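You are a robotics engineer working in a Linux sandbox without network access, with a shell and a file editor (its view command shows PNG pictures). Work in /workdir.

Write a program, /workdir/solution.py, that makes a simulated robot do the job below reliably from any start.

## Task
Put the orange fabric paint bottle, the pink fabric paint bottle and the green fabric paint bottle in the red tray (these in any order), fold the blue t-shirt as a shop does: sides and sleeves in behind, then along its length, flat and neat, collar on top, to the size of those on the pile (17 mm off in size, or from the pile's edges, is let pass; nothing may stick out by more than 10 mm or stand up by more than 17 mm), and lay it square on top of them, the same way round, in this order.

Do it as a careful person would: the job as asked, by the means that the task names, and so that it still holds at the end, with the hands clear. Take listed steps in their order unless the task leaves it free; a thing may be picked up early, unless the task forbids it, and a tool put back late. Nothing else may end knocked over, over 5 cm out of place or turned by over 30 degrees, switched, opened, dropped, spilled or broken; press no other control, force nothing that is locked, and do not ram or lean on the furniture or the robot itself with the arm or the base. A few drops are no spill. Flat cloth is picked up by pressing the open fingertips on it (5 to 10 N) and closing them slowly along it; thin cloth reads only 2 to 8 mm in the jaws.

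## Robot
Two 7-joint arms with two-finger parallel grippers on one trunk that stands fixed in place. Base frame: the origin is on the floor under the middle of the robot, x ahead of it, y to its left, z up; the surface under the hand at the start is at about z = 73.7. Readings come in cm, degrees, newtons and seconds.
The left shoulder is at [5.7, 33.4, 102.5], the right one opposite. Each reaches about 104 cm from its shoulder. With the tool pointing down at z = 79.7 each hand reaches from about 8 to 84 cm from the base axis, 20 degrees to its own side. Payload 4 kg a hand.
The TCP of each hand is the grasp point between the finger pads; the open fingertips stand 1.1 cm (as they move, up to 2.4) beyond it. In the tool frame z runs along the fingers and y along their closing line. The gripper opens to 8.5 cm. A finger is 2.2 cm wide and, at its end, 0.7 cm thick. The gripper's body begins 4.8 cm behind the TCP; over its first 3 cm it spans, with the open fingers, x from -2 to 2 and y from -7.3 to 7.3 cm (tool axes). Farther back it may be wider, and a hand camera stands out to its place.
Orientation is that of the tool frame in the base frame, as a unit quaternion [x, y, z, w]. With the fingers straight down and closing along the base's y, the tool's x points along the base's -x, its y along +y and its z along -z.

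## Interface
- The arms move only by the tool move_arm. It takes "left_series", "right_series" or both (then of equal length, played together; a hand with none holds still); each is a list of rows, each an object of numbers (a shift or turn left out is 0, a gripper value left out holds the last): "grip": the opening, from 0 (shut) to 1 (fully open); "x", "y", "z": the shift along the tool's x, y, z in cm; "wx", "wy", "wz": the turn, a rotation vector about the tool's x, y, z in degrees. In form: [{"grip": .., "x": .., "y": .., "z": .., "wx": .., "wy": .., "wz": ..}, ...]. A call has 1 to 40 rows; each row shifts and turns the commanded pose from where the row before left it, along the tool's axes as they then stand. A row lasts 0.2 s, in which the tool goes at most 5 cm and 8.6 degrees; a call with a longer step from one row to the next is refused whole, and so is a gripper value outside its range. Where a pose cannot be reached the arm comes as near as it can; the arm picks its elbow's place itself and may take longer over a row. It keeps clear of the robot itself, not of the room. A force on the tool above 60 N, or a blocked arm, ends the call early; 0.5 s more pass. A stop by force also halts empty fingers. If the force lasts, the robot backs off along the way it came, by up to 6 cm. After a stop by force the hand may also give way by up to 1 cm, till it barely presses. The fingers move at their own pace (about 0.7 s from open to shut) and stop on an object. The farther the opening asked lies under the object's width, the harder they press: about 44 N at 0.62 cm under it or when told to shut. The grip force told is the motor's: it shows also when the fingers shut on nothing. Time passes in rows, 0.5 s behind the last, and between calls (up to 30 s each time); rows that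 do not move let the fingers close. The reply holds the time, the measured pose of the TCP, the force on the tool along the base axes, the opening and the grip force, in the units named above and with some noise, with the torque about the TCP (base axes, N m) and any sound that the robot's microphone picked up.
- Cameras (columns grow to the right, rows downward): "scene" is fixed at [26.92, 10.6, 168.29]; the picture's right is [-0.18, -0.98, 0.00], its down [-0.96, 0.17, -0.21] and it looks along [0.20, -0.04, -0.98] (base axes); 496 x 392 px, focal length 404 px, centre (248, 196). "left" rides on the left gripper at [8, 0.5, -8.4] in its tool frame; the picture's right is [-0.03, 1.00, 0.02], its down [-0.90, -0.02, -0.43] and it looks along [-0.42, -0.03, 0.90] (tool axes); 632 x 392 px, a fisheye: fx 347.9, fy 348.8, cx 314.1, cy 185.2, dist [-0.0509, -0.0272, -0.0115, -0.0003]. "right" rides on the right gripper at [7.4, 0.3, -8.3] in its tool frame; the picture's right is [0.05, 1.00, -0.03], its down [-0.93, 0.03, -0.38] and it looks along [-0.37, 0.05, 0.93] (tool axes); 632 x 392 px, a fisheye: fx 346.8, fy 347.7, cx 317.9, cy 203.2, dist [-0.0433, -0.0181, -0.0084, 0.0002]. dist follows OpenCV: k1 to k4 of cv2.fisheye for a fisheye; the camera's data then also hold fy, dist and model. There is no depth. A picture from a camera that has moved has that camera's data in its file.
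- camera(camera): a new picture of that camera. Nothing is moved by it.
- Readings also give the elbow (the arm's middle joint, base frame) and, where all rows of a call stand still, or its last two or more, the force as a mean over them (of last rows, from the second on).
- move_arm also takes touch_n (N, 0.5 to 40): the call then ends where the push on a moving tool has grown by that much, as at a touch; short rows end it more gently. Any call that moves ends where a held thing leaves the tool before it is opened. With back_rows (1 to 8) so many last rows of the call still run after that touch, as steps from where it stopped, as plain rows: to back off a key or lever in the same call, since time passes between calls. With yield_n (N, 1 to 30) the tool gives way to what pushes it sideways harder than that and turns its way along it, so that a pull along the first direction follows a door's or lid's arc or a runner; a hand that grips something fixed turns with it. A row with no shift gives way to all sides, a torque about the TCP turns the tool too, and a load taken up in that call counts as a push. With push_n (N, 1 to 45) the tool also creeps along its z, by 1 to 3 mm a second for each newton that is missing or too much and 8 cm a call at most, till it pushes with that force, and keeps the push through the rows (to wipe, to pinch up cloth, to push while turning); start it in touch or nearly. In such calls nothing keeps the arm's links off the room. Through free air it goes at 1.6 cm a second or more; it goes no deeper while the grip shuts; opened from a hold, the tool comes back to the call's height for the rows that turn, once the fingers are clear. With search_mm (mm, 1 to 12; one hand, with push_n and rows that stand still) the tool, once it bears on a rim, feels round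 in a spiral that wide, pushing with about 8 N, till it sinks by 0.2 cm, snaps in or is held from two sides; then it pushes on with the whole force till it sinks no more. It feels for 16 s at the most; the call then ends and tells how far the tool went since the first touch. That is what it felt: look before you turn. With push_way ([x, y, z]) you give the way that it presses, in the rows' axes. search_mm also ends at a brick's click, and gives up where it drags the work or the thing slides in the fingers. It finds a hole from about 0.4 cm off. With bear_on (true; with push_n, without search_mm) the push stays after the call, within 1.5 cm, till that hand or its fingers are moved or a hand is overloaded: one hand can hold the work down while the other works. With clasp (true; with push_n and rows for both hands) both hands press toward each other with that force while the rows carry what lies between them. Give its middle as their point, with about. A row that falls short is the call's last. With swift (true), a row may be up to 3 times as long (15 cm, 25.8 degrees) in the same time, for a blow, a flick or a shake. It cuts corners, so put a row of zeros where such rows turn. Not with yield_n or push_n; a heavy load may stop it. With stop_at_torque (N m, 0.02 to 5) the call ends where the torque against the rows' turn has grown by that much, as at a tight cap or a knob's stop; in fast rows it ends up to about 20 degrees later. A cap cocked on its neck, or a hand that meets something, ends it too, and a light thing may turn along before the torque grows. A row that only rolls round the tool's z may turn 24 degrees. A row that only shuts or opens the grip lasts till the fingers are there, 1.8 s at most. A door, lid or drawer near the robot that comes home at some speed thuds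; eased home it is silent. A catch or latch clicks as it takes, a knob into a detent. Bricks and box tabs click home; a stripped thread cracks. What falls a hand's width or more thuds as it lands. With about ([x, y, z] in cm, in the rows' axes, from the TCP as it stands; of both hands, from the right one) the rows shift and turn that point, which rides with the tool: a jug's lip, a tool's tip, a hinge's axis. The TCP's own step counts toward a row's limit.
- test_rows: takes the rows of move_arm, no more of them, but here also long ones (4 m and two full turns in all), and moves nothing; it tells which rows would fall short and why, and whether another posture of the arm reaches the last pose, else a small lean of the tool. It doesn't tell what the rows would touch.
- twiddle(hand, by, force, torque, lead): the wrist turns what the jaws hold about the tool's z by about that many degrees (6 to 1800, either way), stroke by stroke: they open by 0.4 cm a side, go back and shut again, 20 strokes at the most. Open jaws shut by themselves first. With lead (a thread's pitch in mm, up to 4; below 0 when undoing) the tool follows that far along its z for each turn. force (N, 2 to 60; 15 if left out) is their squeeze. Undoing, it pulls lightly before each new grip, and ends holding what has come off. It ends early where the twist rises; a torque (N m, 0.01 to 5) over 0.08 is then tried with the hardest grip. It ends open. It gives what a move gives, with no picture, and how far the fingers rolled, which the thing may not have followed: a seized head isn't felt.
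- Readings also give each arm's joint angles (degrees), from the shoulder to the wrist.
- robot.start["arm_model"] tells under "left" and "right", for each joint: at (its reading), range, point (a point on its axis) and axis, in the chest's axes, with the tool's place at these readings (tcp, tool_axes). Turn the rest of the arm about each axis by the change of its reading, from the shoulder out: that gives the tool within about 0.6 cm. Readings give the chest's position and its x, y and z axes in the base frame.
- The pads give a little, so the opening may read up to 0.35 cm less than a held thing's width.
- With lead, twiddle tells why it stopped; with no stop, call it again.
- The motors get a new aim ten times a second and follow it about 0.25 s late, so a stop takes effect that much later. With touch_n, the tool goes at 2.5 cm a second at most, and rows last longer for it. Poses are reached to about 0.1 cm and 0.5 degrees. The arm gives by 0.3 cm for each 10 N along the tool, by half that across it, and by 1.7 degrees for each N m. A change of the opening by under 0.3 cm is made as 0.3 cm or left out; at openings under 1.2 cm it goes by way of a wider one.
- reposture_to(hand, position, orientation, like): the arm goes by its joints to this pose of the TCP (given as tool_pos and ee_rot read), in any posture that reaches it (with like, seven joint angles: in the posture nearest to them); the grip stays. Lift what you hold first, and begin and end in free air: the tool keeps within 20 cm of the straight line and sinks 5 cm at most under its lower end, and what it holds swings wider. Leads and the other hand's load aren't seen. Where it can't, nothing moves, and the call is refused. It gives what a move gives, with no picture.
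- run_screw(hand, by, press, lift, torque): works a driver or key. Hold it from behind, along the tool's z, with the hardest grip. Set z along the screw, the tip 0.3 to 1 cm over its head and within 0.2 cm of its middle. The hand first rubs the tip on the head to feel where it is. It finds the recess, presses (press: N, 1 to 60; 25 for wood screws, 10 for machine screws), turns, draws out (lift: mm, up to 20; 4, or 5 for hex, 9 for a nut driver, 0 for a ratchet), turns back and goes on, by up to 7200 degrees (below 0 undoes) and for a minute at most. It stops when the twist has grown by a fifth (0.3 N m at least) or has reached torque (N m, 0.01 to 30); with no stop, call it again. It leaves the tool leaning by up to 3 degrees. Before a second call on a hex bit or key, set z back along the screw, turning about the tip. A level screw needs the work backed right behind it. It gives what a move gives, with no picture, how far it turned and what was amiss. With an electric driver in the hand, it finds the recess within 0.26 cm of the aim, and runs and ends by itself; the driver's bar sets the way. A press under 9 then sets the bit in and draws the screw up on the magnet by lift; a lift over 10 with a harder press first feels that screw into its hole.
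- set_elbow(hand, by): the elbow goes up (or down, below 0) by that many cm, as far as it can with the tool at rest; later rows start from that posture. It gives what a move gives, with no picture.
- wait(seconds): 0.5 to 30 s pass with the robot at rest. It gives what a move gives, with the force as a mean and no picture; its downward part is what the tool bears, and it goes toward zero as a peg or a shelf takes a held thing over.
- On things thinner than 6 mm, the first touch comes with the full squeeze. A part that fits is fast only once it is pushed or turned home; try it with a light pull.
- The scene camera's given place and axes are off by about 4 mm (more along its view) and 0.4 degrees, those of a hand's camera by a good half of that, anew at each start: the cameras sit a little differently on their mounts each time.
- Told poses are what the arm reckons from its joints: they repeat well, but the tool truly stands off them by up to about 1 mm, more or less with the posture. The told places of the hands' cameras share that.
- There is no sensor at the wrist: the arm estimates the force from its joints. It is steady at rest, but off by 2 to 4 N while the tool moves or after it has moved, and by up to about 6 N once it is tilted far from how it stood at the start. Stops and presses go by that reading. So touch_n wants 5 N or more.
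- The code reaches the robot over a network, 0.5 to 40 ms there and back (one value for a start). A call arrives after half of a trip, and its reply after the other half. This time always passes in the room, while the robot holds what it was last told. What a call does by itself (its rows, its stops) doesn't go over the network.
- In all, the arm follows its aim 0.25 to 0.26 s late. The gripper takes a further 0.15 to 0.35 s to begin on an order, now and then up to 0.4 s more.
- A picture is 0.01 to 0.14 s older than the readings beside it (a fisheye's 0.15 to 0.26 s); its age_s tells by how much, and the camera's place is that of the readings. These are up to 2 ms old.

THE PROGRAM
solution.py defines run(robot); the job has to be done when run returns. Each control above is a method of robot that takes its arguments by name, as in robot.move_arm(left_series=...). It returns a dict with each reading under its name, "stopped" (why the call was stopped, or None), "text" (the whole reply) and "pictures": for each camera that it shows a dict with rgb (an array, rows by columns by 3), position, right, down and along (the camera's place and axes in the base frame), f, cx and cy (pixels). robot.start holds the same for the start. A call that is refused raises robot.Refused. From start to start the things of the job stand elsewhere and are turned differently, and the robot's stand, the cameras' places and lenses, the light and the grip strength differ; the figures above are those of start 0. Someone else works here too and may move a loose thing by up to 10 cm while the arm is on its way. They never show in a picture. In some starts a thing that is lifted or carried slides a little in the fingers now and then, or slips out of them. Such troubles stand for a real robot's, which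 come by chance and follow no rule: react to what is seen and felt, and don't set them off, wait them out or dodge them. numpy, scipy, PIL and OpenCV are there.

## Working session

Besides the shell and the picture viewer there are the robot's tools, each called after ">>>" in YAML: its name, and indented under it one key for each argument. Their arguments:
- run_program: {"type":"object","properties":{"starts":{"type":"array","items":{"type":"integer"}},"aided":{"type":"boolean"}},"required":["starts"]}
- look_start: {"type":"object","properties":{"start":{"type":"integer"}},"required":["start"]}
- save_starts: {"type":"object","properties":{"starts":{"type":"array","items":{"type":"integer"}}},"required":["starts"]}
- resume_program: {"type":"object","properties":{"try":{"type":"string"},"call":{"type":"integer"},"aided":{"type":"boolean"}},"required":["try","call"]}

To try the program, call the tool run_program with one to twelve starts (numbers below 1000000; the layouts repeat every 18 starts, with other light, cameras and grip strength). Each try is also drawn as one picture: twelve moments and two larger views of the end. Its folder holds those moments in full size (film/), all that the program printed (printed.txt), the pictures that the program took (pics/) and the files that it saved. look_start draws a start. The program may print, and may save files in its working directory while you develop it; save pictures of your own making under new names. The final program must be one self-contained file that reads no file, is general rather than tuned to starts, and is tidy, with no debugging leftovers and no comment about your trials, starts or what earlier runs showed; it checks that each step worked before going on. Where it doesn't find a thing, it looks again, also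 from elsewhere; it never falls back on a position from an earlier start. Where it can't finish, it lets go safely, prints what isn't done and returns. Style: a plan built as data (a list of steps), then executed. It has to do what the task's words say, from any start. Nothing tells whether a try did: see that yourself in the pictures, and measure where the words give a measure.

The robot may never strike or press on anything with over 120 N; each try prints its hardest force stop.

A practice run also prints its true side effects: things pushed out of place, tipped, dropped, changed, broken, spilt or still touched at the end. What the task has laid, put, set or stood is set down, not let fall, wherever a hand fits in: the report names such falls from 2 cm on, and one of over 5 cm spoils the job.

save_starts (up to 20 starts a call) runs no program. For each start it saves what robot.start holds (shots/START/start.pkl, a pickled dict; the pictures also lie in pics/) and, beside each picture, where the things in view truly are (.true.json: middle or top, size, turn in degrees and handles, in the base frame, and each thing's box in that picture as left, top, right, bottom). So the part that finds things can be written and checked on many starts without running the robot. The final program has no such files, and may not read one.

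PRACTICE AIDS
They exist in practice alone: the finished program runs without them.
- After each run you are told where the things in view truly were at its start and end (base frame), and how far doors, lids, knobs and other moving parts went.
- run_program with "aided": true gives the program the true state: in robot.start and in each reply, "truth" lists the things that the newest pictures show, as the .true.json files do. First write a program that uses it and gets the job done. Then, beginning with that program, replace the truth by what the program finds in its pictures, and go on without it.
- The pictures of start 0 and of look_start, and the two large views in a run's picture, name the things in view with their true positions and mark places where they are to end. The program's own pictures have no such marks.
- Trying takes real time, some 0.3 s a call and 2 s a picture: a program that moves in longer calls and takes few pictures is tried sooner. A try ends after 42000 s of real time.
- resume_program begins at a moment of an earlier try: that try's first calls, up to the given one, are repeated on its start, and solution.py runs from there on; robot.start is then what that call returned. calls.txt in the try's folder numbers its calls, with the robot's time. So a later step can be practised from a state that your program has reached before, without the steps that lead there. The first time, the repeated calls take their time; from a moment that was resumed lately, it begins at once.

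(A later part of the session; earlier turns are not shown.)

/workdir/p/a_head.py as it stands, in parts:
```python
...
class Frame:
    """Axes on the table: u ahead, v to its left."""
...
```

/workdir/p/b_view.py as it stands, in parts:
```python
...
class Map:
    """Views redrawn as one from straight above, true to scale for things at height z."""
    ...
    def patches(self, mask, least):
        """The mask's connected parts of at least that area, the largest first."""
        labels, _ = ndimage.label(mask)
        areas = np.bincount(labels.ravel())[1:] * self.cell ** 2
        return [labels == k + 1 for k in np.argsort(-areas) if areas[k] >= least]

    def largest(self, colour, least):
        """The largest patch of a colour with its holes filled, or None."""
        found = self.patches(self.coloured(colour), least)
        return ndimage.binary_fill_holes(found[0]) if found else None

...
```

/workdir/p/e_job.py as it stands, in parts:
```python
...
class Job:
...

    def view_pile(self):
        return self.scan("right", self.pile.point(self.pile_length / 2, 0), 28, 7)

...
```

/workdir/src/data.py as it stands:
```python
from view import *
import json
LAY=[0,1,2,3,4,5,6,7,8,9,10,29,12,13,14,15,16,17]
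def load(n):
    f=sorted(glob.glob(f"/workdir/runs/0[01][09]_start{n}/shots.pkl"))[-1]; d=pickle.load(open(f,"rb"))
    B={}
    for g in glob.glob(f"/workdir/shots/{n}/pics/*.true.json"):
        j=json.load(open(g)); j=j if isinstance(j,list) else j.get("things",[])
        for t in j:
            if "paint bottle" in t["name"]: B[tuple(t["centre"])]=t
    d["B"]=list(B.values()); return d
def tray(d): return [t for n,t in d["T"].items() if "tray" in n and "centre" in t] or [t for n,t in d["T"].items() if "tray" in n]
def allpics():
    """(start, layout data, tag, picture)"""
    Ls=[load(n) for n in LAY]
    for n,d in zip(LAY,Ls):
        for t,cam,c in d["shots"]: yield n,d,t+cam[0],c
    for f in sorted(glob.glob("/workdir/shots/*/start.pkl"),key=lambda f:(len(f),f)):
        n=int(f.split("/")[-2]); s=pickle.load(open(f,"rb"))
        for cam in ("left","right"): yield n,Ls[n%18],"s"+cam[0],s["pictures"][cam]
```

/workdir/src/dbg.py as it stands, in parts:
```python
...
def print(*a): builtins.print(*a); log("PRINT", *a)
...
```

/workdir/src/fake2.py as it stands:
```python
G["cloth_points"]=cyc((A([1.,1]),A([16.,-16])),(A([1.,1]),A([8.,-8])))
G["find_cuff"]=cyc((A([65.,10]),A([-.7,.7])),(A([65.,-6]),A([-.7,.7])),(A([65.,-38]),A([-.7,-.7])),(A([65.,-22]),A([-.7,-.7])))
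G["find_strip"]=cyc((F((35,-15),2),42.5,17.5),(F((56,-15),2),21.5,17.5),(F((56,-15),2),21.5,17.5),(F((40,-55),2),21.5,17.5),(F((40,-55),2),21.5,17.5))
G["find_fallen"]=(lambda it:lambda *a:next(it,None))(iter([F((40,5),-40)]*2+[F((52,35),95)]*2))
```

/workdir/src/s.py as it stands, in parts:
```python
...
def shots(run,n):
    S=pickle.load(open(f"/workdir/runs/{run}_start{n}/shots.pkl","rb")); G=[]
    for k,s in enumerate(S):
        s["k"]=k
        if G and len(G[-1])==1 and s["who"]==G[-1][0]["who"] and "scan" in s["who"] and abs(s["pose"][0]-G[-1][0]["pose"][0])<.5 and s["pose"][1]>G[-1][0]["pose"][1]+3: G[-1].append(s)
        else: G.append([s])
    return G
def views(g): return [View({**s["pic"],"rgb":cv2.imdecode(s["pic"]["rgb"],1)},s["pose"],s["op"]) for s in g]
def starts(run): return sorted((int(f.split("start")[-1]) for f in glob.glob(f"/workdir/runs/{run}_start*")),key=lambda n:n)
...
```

View /workdir/v/a.png

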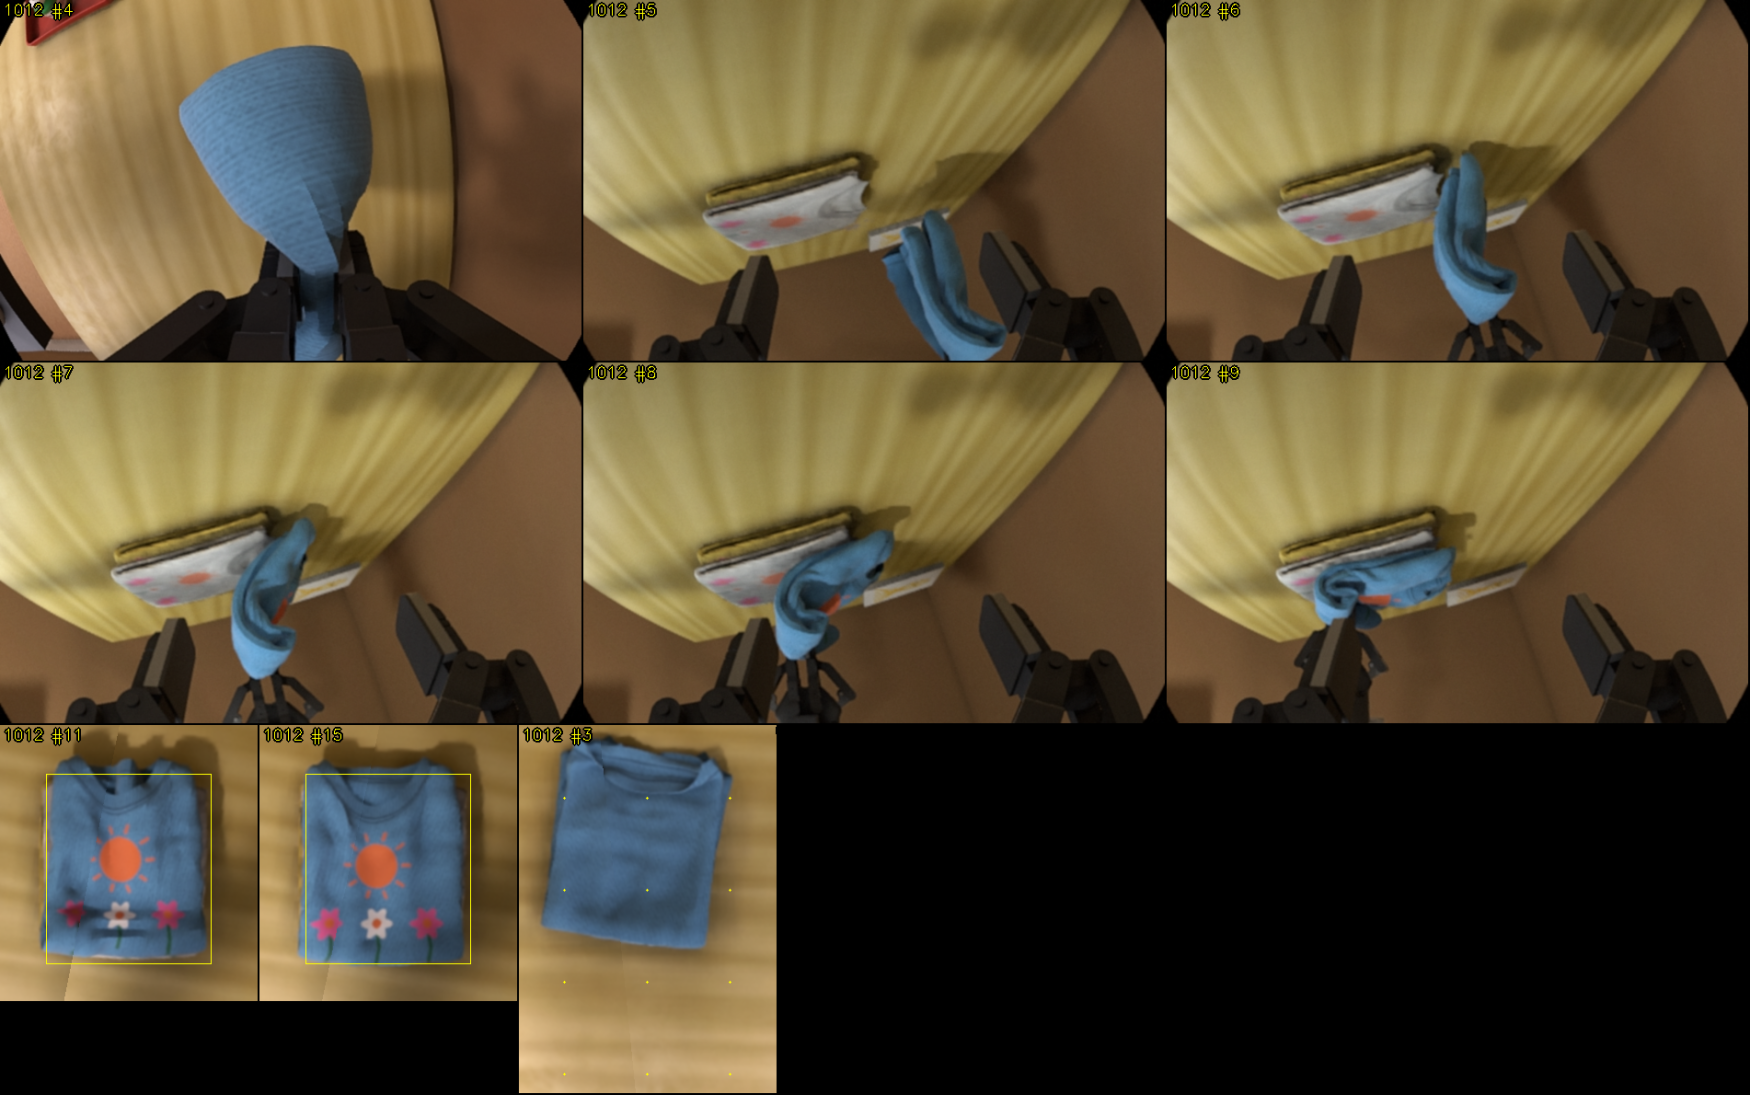

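```bash
cd /workdir/src && cat t.py | head -40; cat > e.py <<'EOF'
"""e.py RUN...: edges of the laid shirt in the pile frame, from the last pictures"""
from s import *
for run in sys.argv[1:]:
  for n in starts(run):
    G=[g for g in shots(run,n) if "view_pile" in g[0]["who"]]
    if not G: continue
    g=G[-1]; s=g[-1]; V=views(g); F=Frame(*s["pile"]); L,W=s["size"]
    # visual hull over heights
    best=None
    for h in (0.4,0.8,1.2,1.6,2.0):
        ms=[Map([v],F,(-6,30),(-16,16),s["z"]+4+h,0.1) for v in V]
        m=np.all([x.largest("blue",60)|~x.seen for x in ms],axis=0)&np.any([x.seen for x in ms],axis=0)
        m=ms[0].patches(m,60)[0]
        if h==1.2: best=m
    u,v=ms[0].u[best],ms[0].v[best]
    e=lambda a,b:(v[(u>a)&(u<b)].min(),v[(u>a)&(u<b)].max())
    print(run,n,"L%.1f W%.1f"%(L,W),"u %.1f..%.1f v %.1f..%.1f"%(u.min(),u.max(),v.min(),v.max())," off nose %+.1f collar %+.1f right %+.1f left %+.1f"%(-0.7-u.min(),u.max()-21.6,-9.3-v.min(),v.max()-9.3)," nose end %.1f %.1f collar end %.1f %.1f"%(*e(1,4),*e(15,19)))
EOF
python3 e.py 018 019 020 021
```

```text
from data import *
for f in sorted(glob.glob("/workdir/p/[a-e]_*.py")): exec(compile(open(f).read(),f,"exec"))
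def toolpose(pos,r):
    z=r.apply([0,0,1]); lean=unit(z[:2])*np.degrees(np.arctan2(np.linalg.norm(z[:2]),-z[2]))
    yaw=heading(-(Rotation.from_rotvec([lean[1],-lean[0],0],degrees=True).inv()*r).apply([1,0,0]))
    return np.array([*(pos+TIP*z),yaw,*lean])
def mkview(n,cam,c,op=8.5):
    s=pickle.load(open(f"/workdir/shots/{n}/start.pkl","rb")); c0=s["pictures"][cam]; A=lambda c:Rotation.from_matrix(np.array([c["right"],c["down"],c["along"]]).T)
    D=A(c)*A(c0).inv()
    return View(c,toolpose(c["position"]+D.apply(np.array(s[cam+"_tool_pos"])-c0["position"]),D*Rotation.from_quat(s[cam+"_ee_rot"])),op)
def sv(n,d,tag,cam): return mkview(n,cam,[c for t,k,c in d["shots"] if (t,k)==(tag,cam)][0])
PAL=np.array([(150,130,100),(255,255,255),(0,100,255),(0,200,0),(255,100,200),(255,140,0),(200,0,0)],np.uint8)
def show(m,kind=False):
    im=(PAL[m.kind] if kind else m.rgb.astype(np.uint8)).copy(); im[~m.seen]//=3; return im
flip=lambda im: np.ascontiguousarray(im[::-1,::-1])
018 1014 L20.6 W18.0 u -1.1..22.1 v -8.3..9.9  off nose +0.4 collar +0.5 right -1.0 left +0.6  nose end -8.0 9.7 collar end -8.3 9.9
018 1016 L20.6 W17.8 u -1.8..21.0 v -9.7..8.0  off nose +1.1 collar -0.6 right +0.4 left -1.3  nose end -9.3 7.8 collar end -9.7 8.0
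019 1010 L21.0 W18.2 u -0.6..22.2 v -9.2..9.9  off nose -0.1 collar +0.6 right -0.1 left +0.6  nose end -9.2 9.3 collar end -8.8 9.9
019 1012 L20.8 W18.2 u -0.3..22.2 v -7.8..9.7  off nose -0.4 collar +0.6 right -1.5 left +0.4  nose end -7.8 9.7 collar end -7.4 8.7
019 1013 L20.8 W18.0 u -0.3..22.4 v -8.8..9.5  off nose -0.4 collar +0.8 right -0.5 left +0.2  nose end -8.8 9.5 collar end -8.7 9.1
019 1015 L21.0 W18.2 u -1.4..21.3 v -9.3..9.1  off nose +0.7 collar -0.3 right +0.0 left -0.2  nose end -9.3 9.1 collar end -8.8 8.3
019 1017 L20.5 W17.8 u -1.1..21.4 v -9.4..8.9  off nose +0.4 collar -0.2 right +0.1 left -0.4  nose end -9.4 8.8 collar end -9.2 8.9
019 1018 L20.5 W17.9 u -1.7..20.3 v -8.5..9.3  off nose +1.0 collar -1.3 right -0.8 left -0.0  nose end -8.4 9.2 collar end -8.3 9.2
019 1021 L20.8 W18.0 u -1.4..21.0 v -8.8..9.6  off nose +0.7 collar -0.6 right -0.5 left +0.3  nose end -8.3 9.6 collar end -8.8 9.4
019 1023 L20.9 W17.8 u -0.2..22.8 v -8.5..8.7  off nose -0.5 collar +1.2 right -0.8 left -0.6  nose end -7.2 8.7 collar end -8.5 8.3
019 1024 L20.6 W17.9 u -0.5..21.6 v -8.8..9.1  off nose -0.2 collar -0.0 right -0.5 left -0.2  nose end -8.3 9.0 collar end -8.8 8.9
019 1025 L20.4 W17.8 u -0.8..21.4 v -8.4..9.1  off nose +0.1 collar -0.2 right -0.9 left -0.2  nose end -8.3 9.1 collar end -8.2 8.6
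020 1008 L20.4 W17.8 u -0.7..22.0 v -9.2..8.7  off nose +0.0 collar +0.4 right -0.1 left -0.6  nose end -8.5 8.6 collar end -9.1 8.5
020 1010 L20.9 W18.1 u -0.9..22.8 v -9.8..10.2  off nose +0.2 collar +1.2 right +0.5 left +0.9  nose end -9.8 9.2 collar end -8.3 10.2
020 1011 L20.5 W18.0 u -0.7..22.2 v -9.1..9.1  off nose +0.0 collar +0.6 right -0.2 left -0.2  nose end -8.9 9.1 collar end -8.9 8.5
020 1012 L20.8 W18.1 u 0.1..21.7 v -8.0..9.6  off nose -0.8 collar +0.1 right -1.3 left +0.3  nose end -8.0 9.6 collar end -7.6 8.7
020 1015 L21.0 W18.2 u 0.1..23.0 v -9.1..9.0  off nose -0.8 collar +1.4 right -0.2 left -0.3  nose end -9.1 9.0 collar end -9.0 8.0
020 1019 L20.7 W18.1 u -0.3..22.8 v -9.5..8.3  off nose -0.4 collar +1.2 right +0.2 left -1.0  nose end -9.5 8.3 collar end -9.1 8.2
020 1020 L20.9 W18.0 u 0.1..23.2 v -9.9..8.7  off nose -0.8 collar +1.6 right +0.6 left -0.6  nose end -9.8 8.3 collar end -9.5 8.7
020 1021 L20.8 W18.0 u -0.9..21.7 v -9.0..9.4  off nose +0.2 collar +0.1 right -0.3 left +0.1  nose end -8.7 9.4 collar end -8.9 8.7
020 1022 L20.5 W17.8 u -0.2..23.1 v -9.8..8.9  off nose -0.5 collar +1.5 right +0.5 left -0.4  nose end -9.8 8.9 collar end -8.7 8.4
020 1023 L20.9 W17.9 u -1.1..22.5 v -8.5..9.3  off nose +0.4 collar +0.9 right -0.8 left -0.0  nose end -8.2 9.3 collar end -8.5 9.1
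020 1025 L20.5 W17.8 u -0.7..21.9 v -8.7..9.5  off nose +0.0 collar +0.3 right -0.6 left +0.2  nose end -8.3 9.5 collar end -8.7 8.6
021 1012 L20.7 W18.0 u -0.1..22.2 v -8.1..9.5  off nose -0.6 collar +0.6 right -1.2 left +0.2  nose end -8.1 9.5 collar end -8.0 9.2
```

```bash
cd /workdir/src && python3 r.py 019 020; for n in 1008 1011 1012 1021 1022 1023; do echo $n; grep -E "fold_length/(swing|let_go|pinch)" ../runs/020_start$n/log.txt | grep -v '!!' | cut -c1-140; done
```

```text
1008 L0  up0 hov3 br2+0 dr0 pin2/2/1 pk1 !6 | hem -0.7,0.9 top 3.6 Stopped: the arm cannot reach far enough. Not done: lay the shir
1009 L1  up0 hov5 br0+0 dr0 pin0/0/0 pk0 !1 Stopped: the orange bottle is not in the tray. Not done: put the
1010 L2  up0 hov3 br0+0 dr2 pin2/2/1 pk1 !0 | hem -0.5,0.4 top 3.3 | neck 21.6,0.9 hem 19.5,1.2 mid 9.9,0.5 wh 11.3,-0.2 top 3.4 laid [-0.5  0. ] 2 21.8 18.6
1012 L4  up0 hov3 br0+0 dr0 pin2/2/1 pk1 !0 | hem 0.8,0.8 top 3.7 | neck 21.0,0.3 hem 19.6,-0.3 mid 9.4,0.6 wh 10.5,-0.6 top 3.5 laid [-0.1  1. ] -1 22.0 17.2
1013 L5  up0 hov3 br1+0 dr1 pin2/2/1 pk1 !0 | hem 0.3,0.2 top 4.3 | neck 21.9,0.7 hem 20.5,0.1 mid 10.1,0.3 wh 11.0,-0.1 top 3.1 laid [-0.2  0.3] 0 21.8 18.0
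1015 L7  up0 hov3 br0+0 dr2 pin2/2/1 pk1 !0 | hem 0.6,-0.1 top 3.3 | neck 20.0,-0.3 hem 19.6,0.5 mid 8.7,0.1 wh 11.1,-0.0 top 3.3 laid [-1.4 -0.1] 0 21.8 17.9
1017 L9  up0 hov3 br1+0 dr1 pin2/2/1 pk1 !0 | hem 0.8,0.2 top 4.2 | neck 19.9,0.3 hem 19.6,0.9 mid 8.7,-0.1 wh 10.8,-0.0 top 3.0 laid [-1.3 -0.2] 0 21.4 18.1
1018 L10 up0 hov3 br0+0 dr0 pin2/2/1 pk1 !0 | hem 2.2,-0.4 top 3.8 | neck 18.9,0.9 hem 19.8,0.9 mid 8.3,0.5 wh 10.9,-0.0 top 2.8 laid [-1.5  0.5] 0 20.8 17.6
1021 L13 up0 hov5 br1+0 dr0 pin2/2/1 pk1 !2 | hem 1.5,1.0 top 3.7 | neck 19.4,0.6 hem 19.5,-0.9 mid 8.3,0.3 wh 10.9,-0.3 top 3.0 laid [-1.4  0.7] -1 21.0 18.0
1023 L15 up0 hov3 br1+0 dr0 pin2/2/1 pk1 !0 | hem -1.2,0.5 top 4.2 | neck 21.3,-0.9 hem 19.3,-0.5 mid 9.8,0.1 wh 10.9,-0.3 top 3.2 laid [0.  0.8] -2 21.5 15.9
1024 L16 up0 hov3 br1+0 dr0 pin2/2/1 pk1 !0 | hem 0.6,1.0 top 3.3 | neck 20.4,-0.3 hem 19.7,-1.1 mid 9.2,0.1 wh 10.8,-0.4 top 2.9 laid [-0.4  0.6] -2 20.8 17.8
1025 L17 up0 hov3 br1+0 dr0 pin2/2/1 pk1 !0 | hem 1.3,0.8 top 3.5 | neck 20.2,-0.0 hem 19.7,-0.4 mid 8.8,0.2 wh 10.9,-0.5 top 3.1 laid [-0.8  0.5] -1 20.8 17.5
1008 L0  up2 hov4 br1+3 dr0 pin2/2/1 pk1 !0 | hem -2.2,0.8 top 3.6 | neck 21.6,-0.4 hem 18.1,-0.3 mid 9.7,-0.1 wh 10.9,0.2 top 3.7/3.0/2.9 laid [-0.6  0.2] -2 21.6 17.5
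1009 L1  up2 hov4 br0+0 dr5 pin2/2/0 pk0 !0 | hem -42.1,-0.2 top 2.4 Stopped: the hem does not stay folded up. Not done: fold the shi
1010 L2  up2 hov4 br0+0 dr2 pin2/2/1 pk1 !1 | hem -0.8,0.0 top 4.4 | neck 21.7,1.7 hem 19.0,1.5 mid 9.7,0.5 wh 11.2,-0.1 top 2.9/2.9/2.9 laid [-0.7 -0.5] 5 22.2 18.5
1011 L3  up2 hov4 br0+0 dr0 pin2/2/1 pk1 !0 | hem -0.3,0.9 top 3.6 | neck 21.3,0.6 hem 19.5,0.1 mid 9.4,-0.1 wh 10.8,-0.2 top 3.1/2.8/2.7 laid [-0.5  0.1] -1 21.6 17.8
1012 L4  up2 hov4 br0+0 dr0 pin2/2/1 pk1 !0 | hem 0.6,1.7 top 3.2 | neck 20.6,1.2 hem 19.5,-1.2 mid 9.6,0.5 wh 10.5,-0.4 top 3.8/3.3/3.6 laid [0.1 0.9] -1 20.5 17.2
1015 L7  up2 hov4 br0+0 dr2 pin2/2/1 pk1 !0 | hem -0.5,-0.0 top 3.5 | neck 22.2,-0.4 hem 20.7,-0.5 mid 10.5,-0.2 wh 11.1,0.0 top 3.5/2.7/2.7 laid [0.1 0.2] -2 21.9 17.8
1019 L11 up2 hov4 br0+0 dr0 pin2/2/1 pk1 !0 | hem -0.7,-0.4 top 3.1 | neck 21.5,0.2 hem 19.7,1.0 mid 9.8,-0.3 wh 10.7,0.1 top 3.1/3.0/2.8 laid [-0.2 -0.7] 1 21.8 17.6
1020 L12 up0 hov4 br1+0 dr0 pin2/2/1 pk1 !0 | hem -1.2,0.5 top 3.3 | neck 23.0,-0.1 hem 20.3,-1.7 mid 10.9,-0.1 wh 11.1,0.2 top 3.4/3.0/3.0 laid [ 0.3 -0.9] 2 22.5 18.0
1021 L13 up2 hov6 br1+0 dr0 pin2/2/1 pk1 !2 | hem 0.7,0.5 top 3.2 | neck 20.2,0.6 hem 19.3,-1.0 mid 8.9,-0.1 wh 10.8,-0.3 top 3.2/2.6/2.9 laid [-0.8  0.5] -2 21.4 17.9
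1022 L14 up0 hov4 br1+0 dr0 pin2/2/1 pk1 !0 | hem -0.3,0.0 top 3.5 | neck 21.9,0.7 hem 20.3,0.3 mid 10.2,-0.0 wh 11.0,0.1 top 3.4/2.9/3.0 laid [-0.3 -0.3] 1 22.0 17.9
1023 L15 up3 hov4 br1+1 dr0 pin2/2/1 pk1 !1 | hem -1.7,0.4 top 3.6 | neck 21.5,0.6 hem 17.9,-0.6 mid 9.2,0.3 wh 11.0,-0.3 top 3.5/3.5/3.5 laid [-0.9  0.5] 1 22.1 17.2
1025 L17 up2 hov4 br1+3 dr0 pin2/2/1 pk1 !0 | hem -1.1,1.1 top 3.0 | neck 21.5,-0.1 hem 19.2,-1.2 mid 9.4,0.0 wh 10.9,-0.5 top 2.9/2.9/2.9 laid [-0.5  0.9] -3 21.5 17.8
1008
 t 448.3 fold_length/pinch l 10 [ 41.2  -6.3  74.3 -83.1   7.5  -5. ] F [0.2, 1.0, -0.2] open 4.22 0.4 [  67   46   28  101  -35   32 -116]
 t 448.3 fold_length/pinch r 10 [  42.5  -16.7   74.4 -263.3    6.     6.6] F [-0.8, 0.5, 0.5] open 4.22 0.0 [ 19  36  -2 124 -12  13 -92]
 t 451.4 fold_length/pinch l 11 [ 43.2  -6.4  74.2 -83.2   7.5  -5.3] F [-2.3, 0.6, 6.6] open 0.7 8.2 [  65   48   28   98  -35   33 -115] p
 t 451.4 fold_length/pinch r 11 [  44.5  -16.3   74.1 -263.2    6.4    6.9] F [-2.8, 0.8, 6.4] open 0.77 6.0 [ 18  37  -2 121 -12  14 -91] p
 t 455.3 fold_length/swing l 16 [ 77.4  -2.   75.9 -83.1  11.4 -15.1] F [0.3, -0.5, -0.1] open 0.64 5.9 [  28   72   24   36  -38   61 -106]
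 t 455.3 fold_length/swing r 16 [  78.7  -12.4   76.1 -263.1    6.7   12.3] F [-1.0, -0.2, 0.0] open 0.64 4.1 [ 11  71   1  34 -13  67 -90]
 t 458.3 fold_length/let_go l 6 [ 81.9  -1.5  84.2 -83.1  16.8 -17.5] F [-1.5, 0.4, 1.3] open 2.43 0.0 [  25   70   24   26  -37   66 -108]
 t 458.3 fold_length/let_go r 6 [  83.3  -11.8   84.4 -263.3   13.7   14. ] F [0.1, -0.1, -0.3] open 2.43 0.0 [ 11  69   1  24 -13  71 -91]
1011
 t 383.1 fold_length/pinch l 10 [ 42.1  -6.6  74.7 -88.9   7.   -5.9] F [0.6, -0.2, -1.4] open 4.17 0.0 [  66   47   28   99  -36   33 -109]
 t 383.1 fold_length/pinch r 10 [  42.3  -17.2   74.5 -268.9    6.8    6. ] F [0.5, -0.5, 1.1] open 4.23 0.0 [ 21  35   0 126 -16  12 -95]
 t 386.2 fold_length/pinch l 11 [ 44.3  -6.9  74.3 -88.9   7.4  -5.9] F [-2.3, 0.2, 6.5] open 0.59 16.2 [  64   48   28   96  -36   34 -108]
 t 386.2 fold_length/pinch r 11 [  44.4  -17.    74.3 -268.9    7.2    6.3] F [-1.2, 0.1, 6.8] open 0.48 43.1 [ 20  36   0 122 -15  13 -94] 
 t 390.1 fold_length/swing l 16 [ 78.5  -6.   76.2 -89.   14.9 -18.2] F [0.7, 0.8, 0.3] open 0.48 42.9 [  30   72   24   35  -40   57 -101]
 t 390.1 fold_length/swing r 16 [  78.6  -16.3   76.4 -268.5    6.    11.4] F [-0.8, -0.6, 0.3] open 0.48 42.7 [ 10  70   5  35 -16  68 -91]
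 t 392.4 fold_length/let_go l 6 [ 83.   -5.8  84.3 -88.9  20.9 -21.2] F [1.1, 1.0, -2.9] open 2.41 0.1 [  27   70   24   28  -39   59 -102]
 t 392.4 fold_length/let_go r 6 [  83.2  -16.2   84.7 -268.5   12.8   12.9] F [-0.5, -0.6, 0.8] open 2.35 0.1 [  8  68   5  26 -17  73 -93]
1012
 t 392.9 fold_length/pinch l 10 [ 40.6 -15.3  73.8 -94.5   6.7  -6.4] F [0.6, -0.5, 2.9] open 4.21 0.1 [  72   53   28   87  -33   39 -115]
 t 392.9 fold_length/pinch r 10 [  39.6  -25.8   73.7 -274.6    7.4    5.2] F [-1.0, 1.3, -0.3] open 4.21 0.1 [   2   34   -8  135    3    3
 t 396.4 fold_length/pinch l 11 [ 42.5 -15.7  73.6 -94.7   6.5  -6.7] F [-2.4, -0.7, 7.2] open 0.6 7.4 [  69   54   28   83  -33   41 -114] 
 t 396.4 fold_length/pinch r 11 [  41.7  -25.8   73.4 -274.8    7.6    5.1] F [-3.4, 0.1, 7.5] open 0.69 10.9 [   2   36   -7  131    2    5
 t 400.9 fold_length/swing l 16 [ 77.1 -18.3  75.5 -94.5  21.1 -25.6] F [0.3, -1.1, 1.4] open 0.55 6.1 [ 37  75  20  36 -41  43 -99]
 t 400.9 fold_length/swing r 16 [  76.2  -28.7   75.6 -274.6    1.1   10. ] F [-1.0, -0.5, -0.4] open 0.64 10.3 [ -4  70 -10  36  -1  73 -94
 t 403.3 fold_length/let_go l 6 [ 81.6 -18.6  83.7 -94.6  26.1 -29.3] F [-1.1, -0.1, -1.2] open 2.37 0.0 [  34   73   20   27  -40   46 -101
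 t 403.3 fold_length/let_go r 6 [  80.7  -29.    83.9 -274.4    7.    10.2] F [-1.1, 0.3, -0.3] open 2.37 0.0 [ -3  69  -9  23  -2  81 -94]
1021
 t 452.0 fold_length/pinch l 10 [ 42.6 -13.8  74.4 -85.4   7.2  -5.4] F [1.9, -0.9, 0.4] open 4.2 0.1 [  71   53   31   86  -34   41 -122]
 t 452.0 fold_length/pinch r 10 [  43.3  -24.2   74.4 -265.7    6.6    6.4] F [1.2, 0.5, 0.8] open 4.24 0.0 [  7  35  -2 127 -22  12 -73]
 t 455.8 fold_length/pinch l 11 [ 44.6 -13.9  74.1 -85.3   7.5  -5.6] F [-0.8, -1.1, 7.6] open 0.6 15.6 [  69   54   31   84  -34   42 -121]
 t 455.8 fold_length/pinch r 11 [  45.4  -23.9   74.2 -265.8    6.7    6.7] F [-0.7, -1.8, 6.9] open 0.52 31.7 [  8  36  -1 123 -22  14 -73]
 t 459.6 fold_length/swing l 16 [ 79.  -10.9  76.1 -85.4  19.1 -21.4] F [1.2, -1.4, 2.9] open 0.52 31.9 [  33   73   23   36  -41   50 -105]
 t 459.6 fold_length/swing r 16 [  79.8  -21.3   76.2 -265.4    6.6   11.1] F [1.4, 1.2, 1.0] open 0.52 31.6 [  6  70   8  34 -20  69 -83]
 t 461.9 fold_length/let_go l 6 [ 83.5 -10.5  84.5 -85.3  23.8 -23.7] F [1.5, 1.3, 1.6] open 2.44 0.1 [  30   72   24   25  -40   55 -108]
 t 461.9 fold_length/let_go r 6 [  84.3  -21.    84.5 -265.7   14.1   12.3] F [0.8, -1.2, 0.1] open 2.4 0.0 [  6  68   8  26 -20  72 -85]
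1022
 t 340.2 fold_length/pinch l 10 [ 39.2 -10.1  75.2 -92.5   6.5  -6.3] F [-0.7, -0.5, 1.7] open 4.16 0.0 [  70   46   27   98  -34   35 -113]
 t 340.2 fold_length/pinch r 10 [  38.7  -20.5   75.  -272.8    7.1    5.5] F [0.0, 1.4, -0.6] open 4.21 0.0 [  12   32   -7  133    7    6 
 t 343.6 fold_length/pinch l 11 [ 41.2 -10.4  74.8 -93.    6.9  -6.3] F [-2.9, -0.8, 4.6] open 0.69 8.6 [  68   48   27   95  -33   36 -112]
 t 343.6 fold_length/pinch r 11 [  40.8  -20.5   74.8 -272.4    7.6    5.5] F [-1.2, 2.2, 7.1] open 0.64 10.7 [  11   33   -8  130    7    8
 t 347.3 fold_length/swing l 16 [ 75.3 -11.9  77.  -92.9  14.2 -19.6] F [0.3, -0.3, 1.6] open 0.64 6.9 [  35   72   23   36  -38   56 -102]
 t 347.3 fold_length/swing r 16 [  74.7  -22.1   76.9 -272.7    0.2   10. ] F [-0.6, 1.6, -0.3] open 0.64 9.4 [  0  68 -14  39   3  72 -99]
 t 349.6 fold_length/let_go l 6 [ 79.7 -12.1  85.3 -93.   19.5 -23.1] F [-0.4, 0.2, 1.8] open 2.44 0.0 [  32   70   23   27  -37   59 -103]
 t 349.6 fold_length/let_go r 6 [  79.3  -22.3   85.3 -272.7    5.5   10.8] F [-0.4, 0.4, -2.8] open 2.44 0.2 [  1  68 -13  24   2  82 -98]
1023
 t 447.8 fold_length/pinch l 10 [ 41.   -7.4  75.3 -81.4   7.6  -4.9] F [-1.3, 0.0, 1.3] open 4.17 0.0 [  69   46   28   99  -32   34 -122]
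 t 447.8 fold_length/pinch r 10 [  42.6  -17.7   75.3 -261.7    5.9    7. ] F [0.5, -2.1, 0.6] open 4.17 0.0 [ 17  34  -2 125 -16  14 -85]
 t 451.0 fold_length/pinch l 11 [ 42.9  -7.3  75.3 -81.9   7.7  -4.8] F [-1.3, -0.1, 6.4] open 0.38 31.8 [  66   47   28   97  -32   35 -120
 t 451.0 fold_length/pinch r 11 [  44.5  -17.3   75.1 -261.7    6.4    6.9] F [-1.1, -1.8, 7.1] open 0.45 10.8 [ 18  35   0 121 -16  16 -85]
 t 454.9 fold_length/swing l 16 [ 76.7  -2.2  77.1 -81.8  10.9 -14.9] F [-2.4, 1.1, -2.7] open 0.35 32.6 [  29   70   24   36  -36   62 -108
 t 454.9 fold_length/swing r 16 [  78.3  -12.5   77.1 -261.7    6.3   12.2] F [2.2, 0.7, 0.5] open 0.45 10.1 [ 12  70   5  34 -17  68 -87]
 t 458.0 fold_length/let_go l 6 [ 81.2  -1.4  85.3 -81.8  16.2 -16.9] F [-2.2, -0.7, -3.1] open 2.34 0.1 [  25   69   24   26  -35   68 -110
 t 458.0 fold_length/let_go r 6 [  82.7  -11.8   85.5 -261.9   13.5   13.9] F [0.6, -1.0, -3.3] open 2.45 0.1 [ 12  68   5  25 -17  72 -89]
```

```bash
cd /workdir/src && python3 s.py 020 all 6 'fold_length@-1:k' 'pat@-1:p'; cat fake.py
```

```text
"""offline smoke test: kinematic robot, pictures rendered from a flat drawing of the table"""
import sys,os; sys.path.insert(0,"/workdir/src")
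import numpy as np, pickle, cv2
from scipy.spatial.transform import Rotation as R
class Fake:
    class Refused(Exception): pass
    def __init__(s,n):
        s.start=pickle.load(open(f"/workdir/shots/{n}/start.pkl","rb")); s.s=dict(s.start); s.s["text"]=""
    def move_arm(s,**kw):
        s.s["stopped"]=None
        for h in ("left","right"):
            rows=kw.get(h+"_series")
            if not rows: continue
            assert len(rows)<=40
            p=np.array(s.s[h+"_tool_pos"],float); r=R.from_quat(s.s[h+"_ee_rot"])
            for w in rows:
                d=np.array([w[k] for k in "xyz"]); t=np.array([w["w"+k] for k in "xyz"]); assert np.linalg.norm(d)<5 and np.linalg.norm(t)<8.6
                p=p+r.apply(d); r=r*R.from_rotvec(t,degrees=True)
                if "grip" in w: s.s[h+"_opening"]=max(w["grip"]*8.5,0.9); s.s[h+"_grasp_force"]=20*(w["grip"]<.4)
                if "touch_n" in kw and p[2]<76.5: s.s["stopped"]="touch"; break
            s.s[h+"_force"]=[0,0,kw.get("push_n",0)]; s.s[h+"_tool_pos"]=p.tolist(); s.s[h+"_ee_rot"]=r.as_quat().tolist()
        s.s["time"]+=.5+.2*len(kw.get("left_series") or kw["right_series"])
        return dict(s.s)
    def reposture_to(s,hand,position,orientation,like): s.s[hand+"_tool_pos"]=position; s.s[hand+"_ee_rot"]=orientation; return dict(s.s)
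    def wait(s,seconds): return dict(s.s)
    def camera(s,camera): return dict(pictures=s.s["pictures"])
os.makedirs("/tmp/f",exist_ok=True); os.chdir("/tmp/f")
G={"__name__":"sol"}; exec(compile(open("/workdir/solution.py").read(),"/workdir/solution.py","exec"),G)
import itertools
F=G["Frame"]; cyc=lambda *a:(lambda it:lambda *x,**k:next(it))(itertools.cycle(a)); A=np.array
G["find_shirt"]=cyc((F((35,-15),2),1.0)); G["find_tray"]=cyc((F((52,13),1),A([14.,12]))); G["find_print"]=cyc(F((50,-55),5)); G["find_pile"]=cyc((F((40,-55),5),20.6,17.8))
G["find_flap"]=cyc((A([35.,-31]),A([-.6,-.8]),10.),None)
B={"orange":A([40.,22]),"pink":A([38.,10]),"green":A([46.,4])}; cur=[0]
def fb(v,t,c,*a):
    if a: cur[0]=c
    return [B[c]]
G["find_bottles"]=fb
lb=G["Job"].leave_bottle
def leave(self): B[cur[0]]=self.arms.aim["left"][:2].copy(); lb(self)
G["Job"].leave_bottle=leave
exec(open("/workdir/src/fake2.py").read())
G["run"](Fake(1000)); print("ok",G["JOB"][-1].arms.told["time"] if "JOB" in G else "")
```

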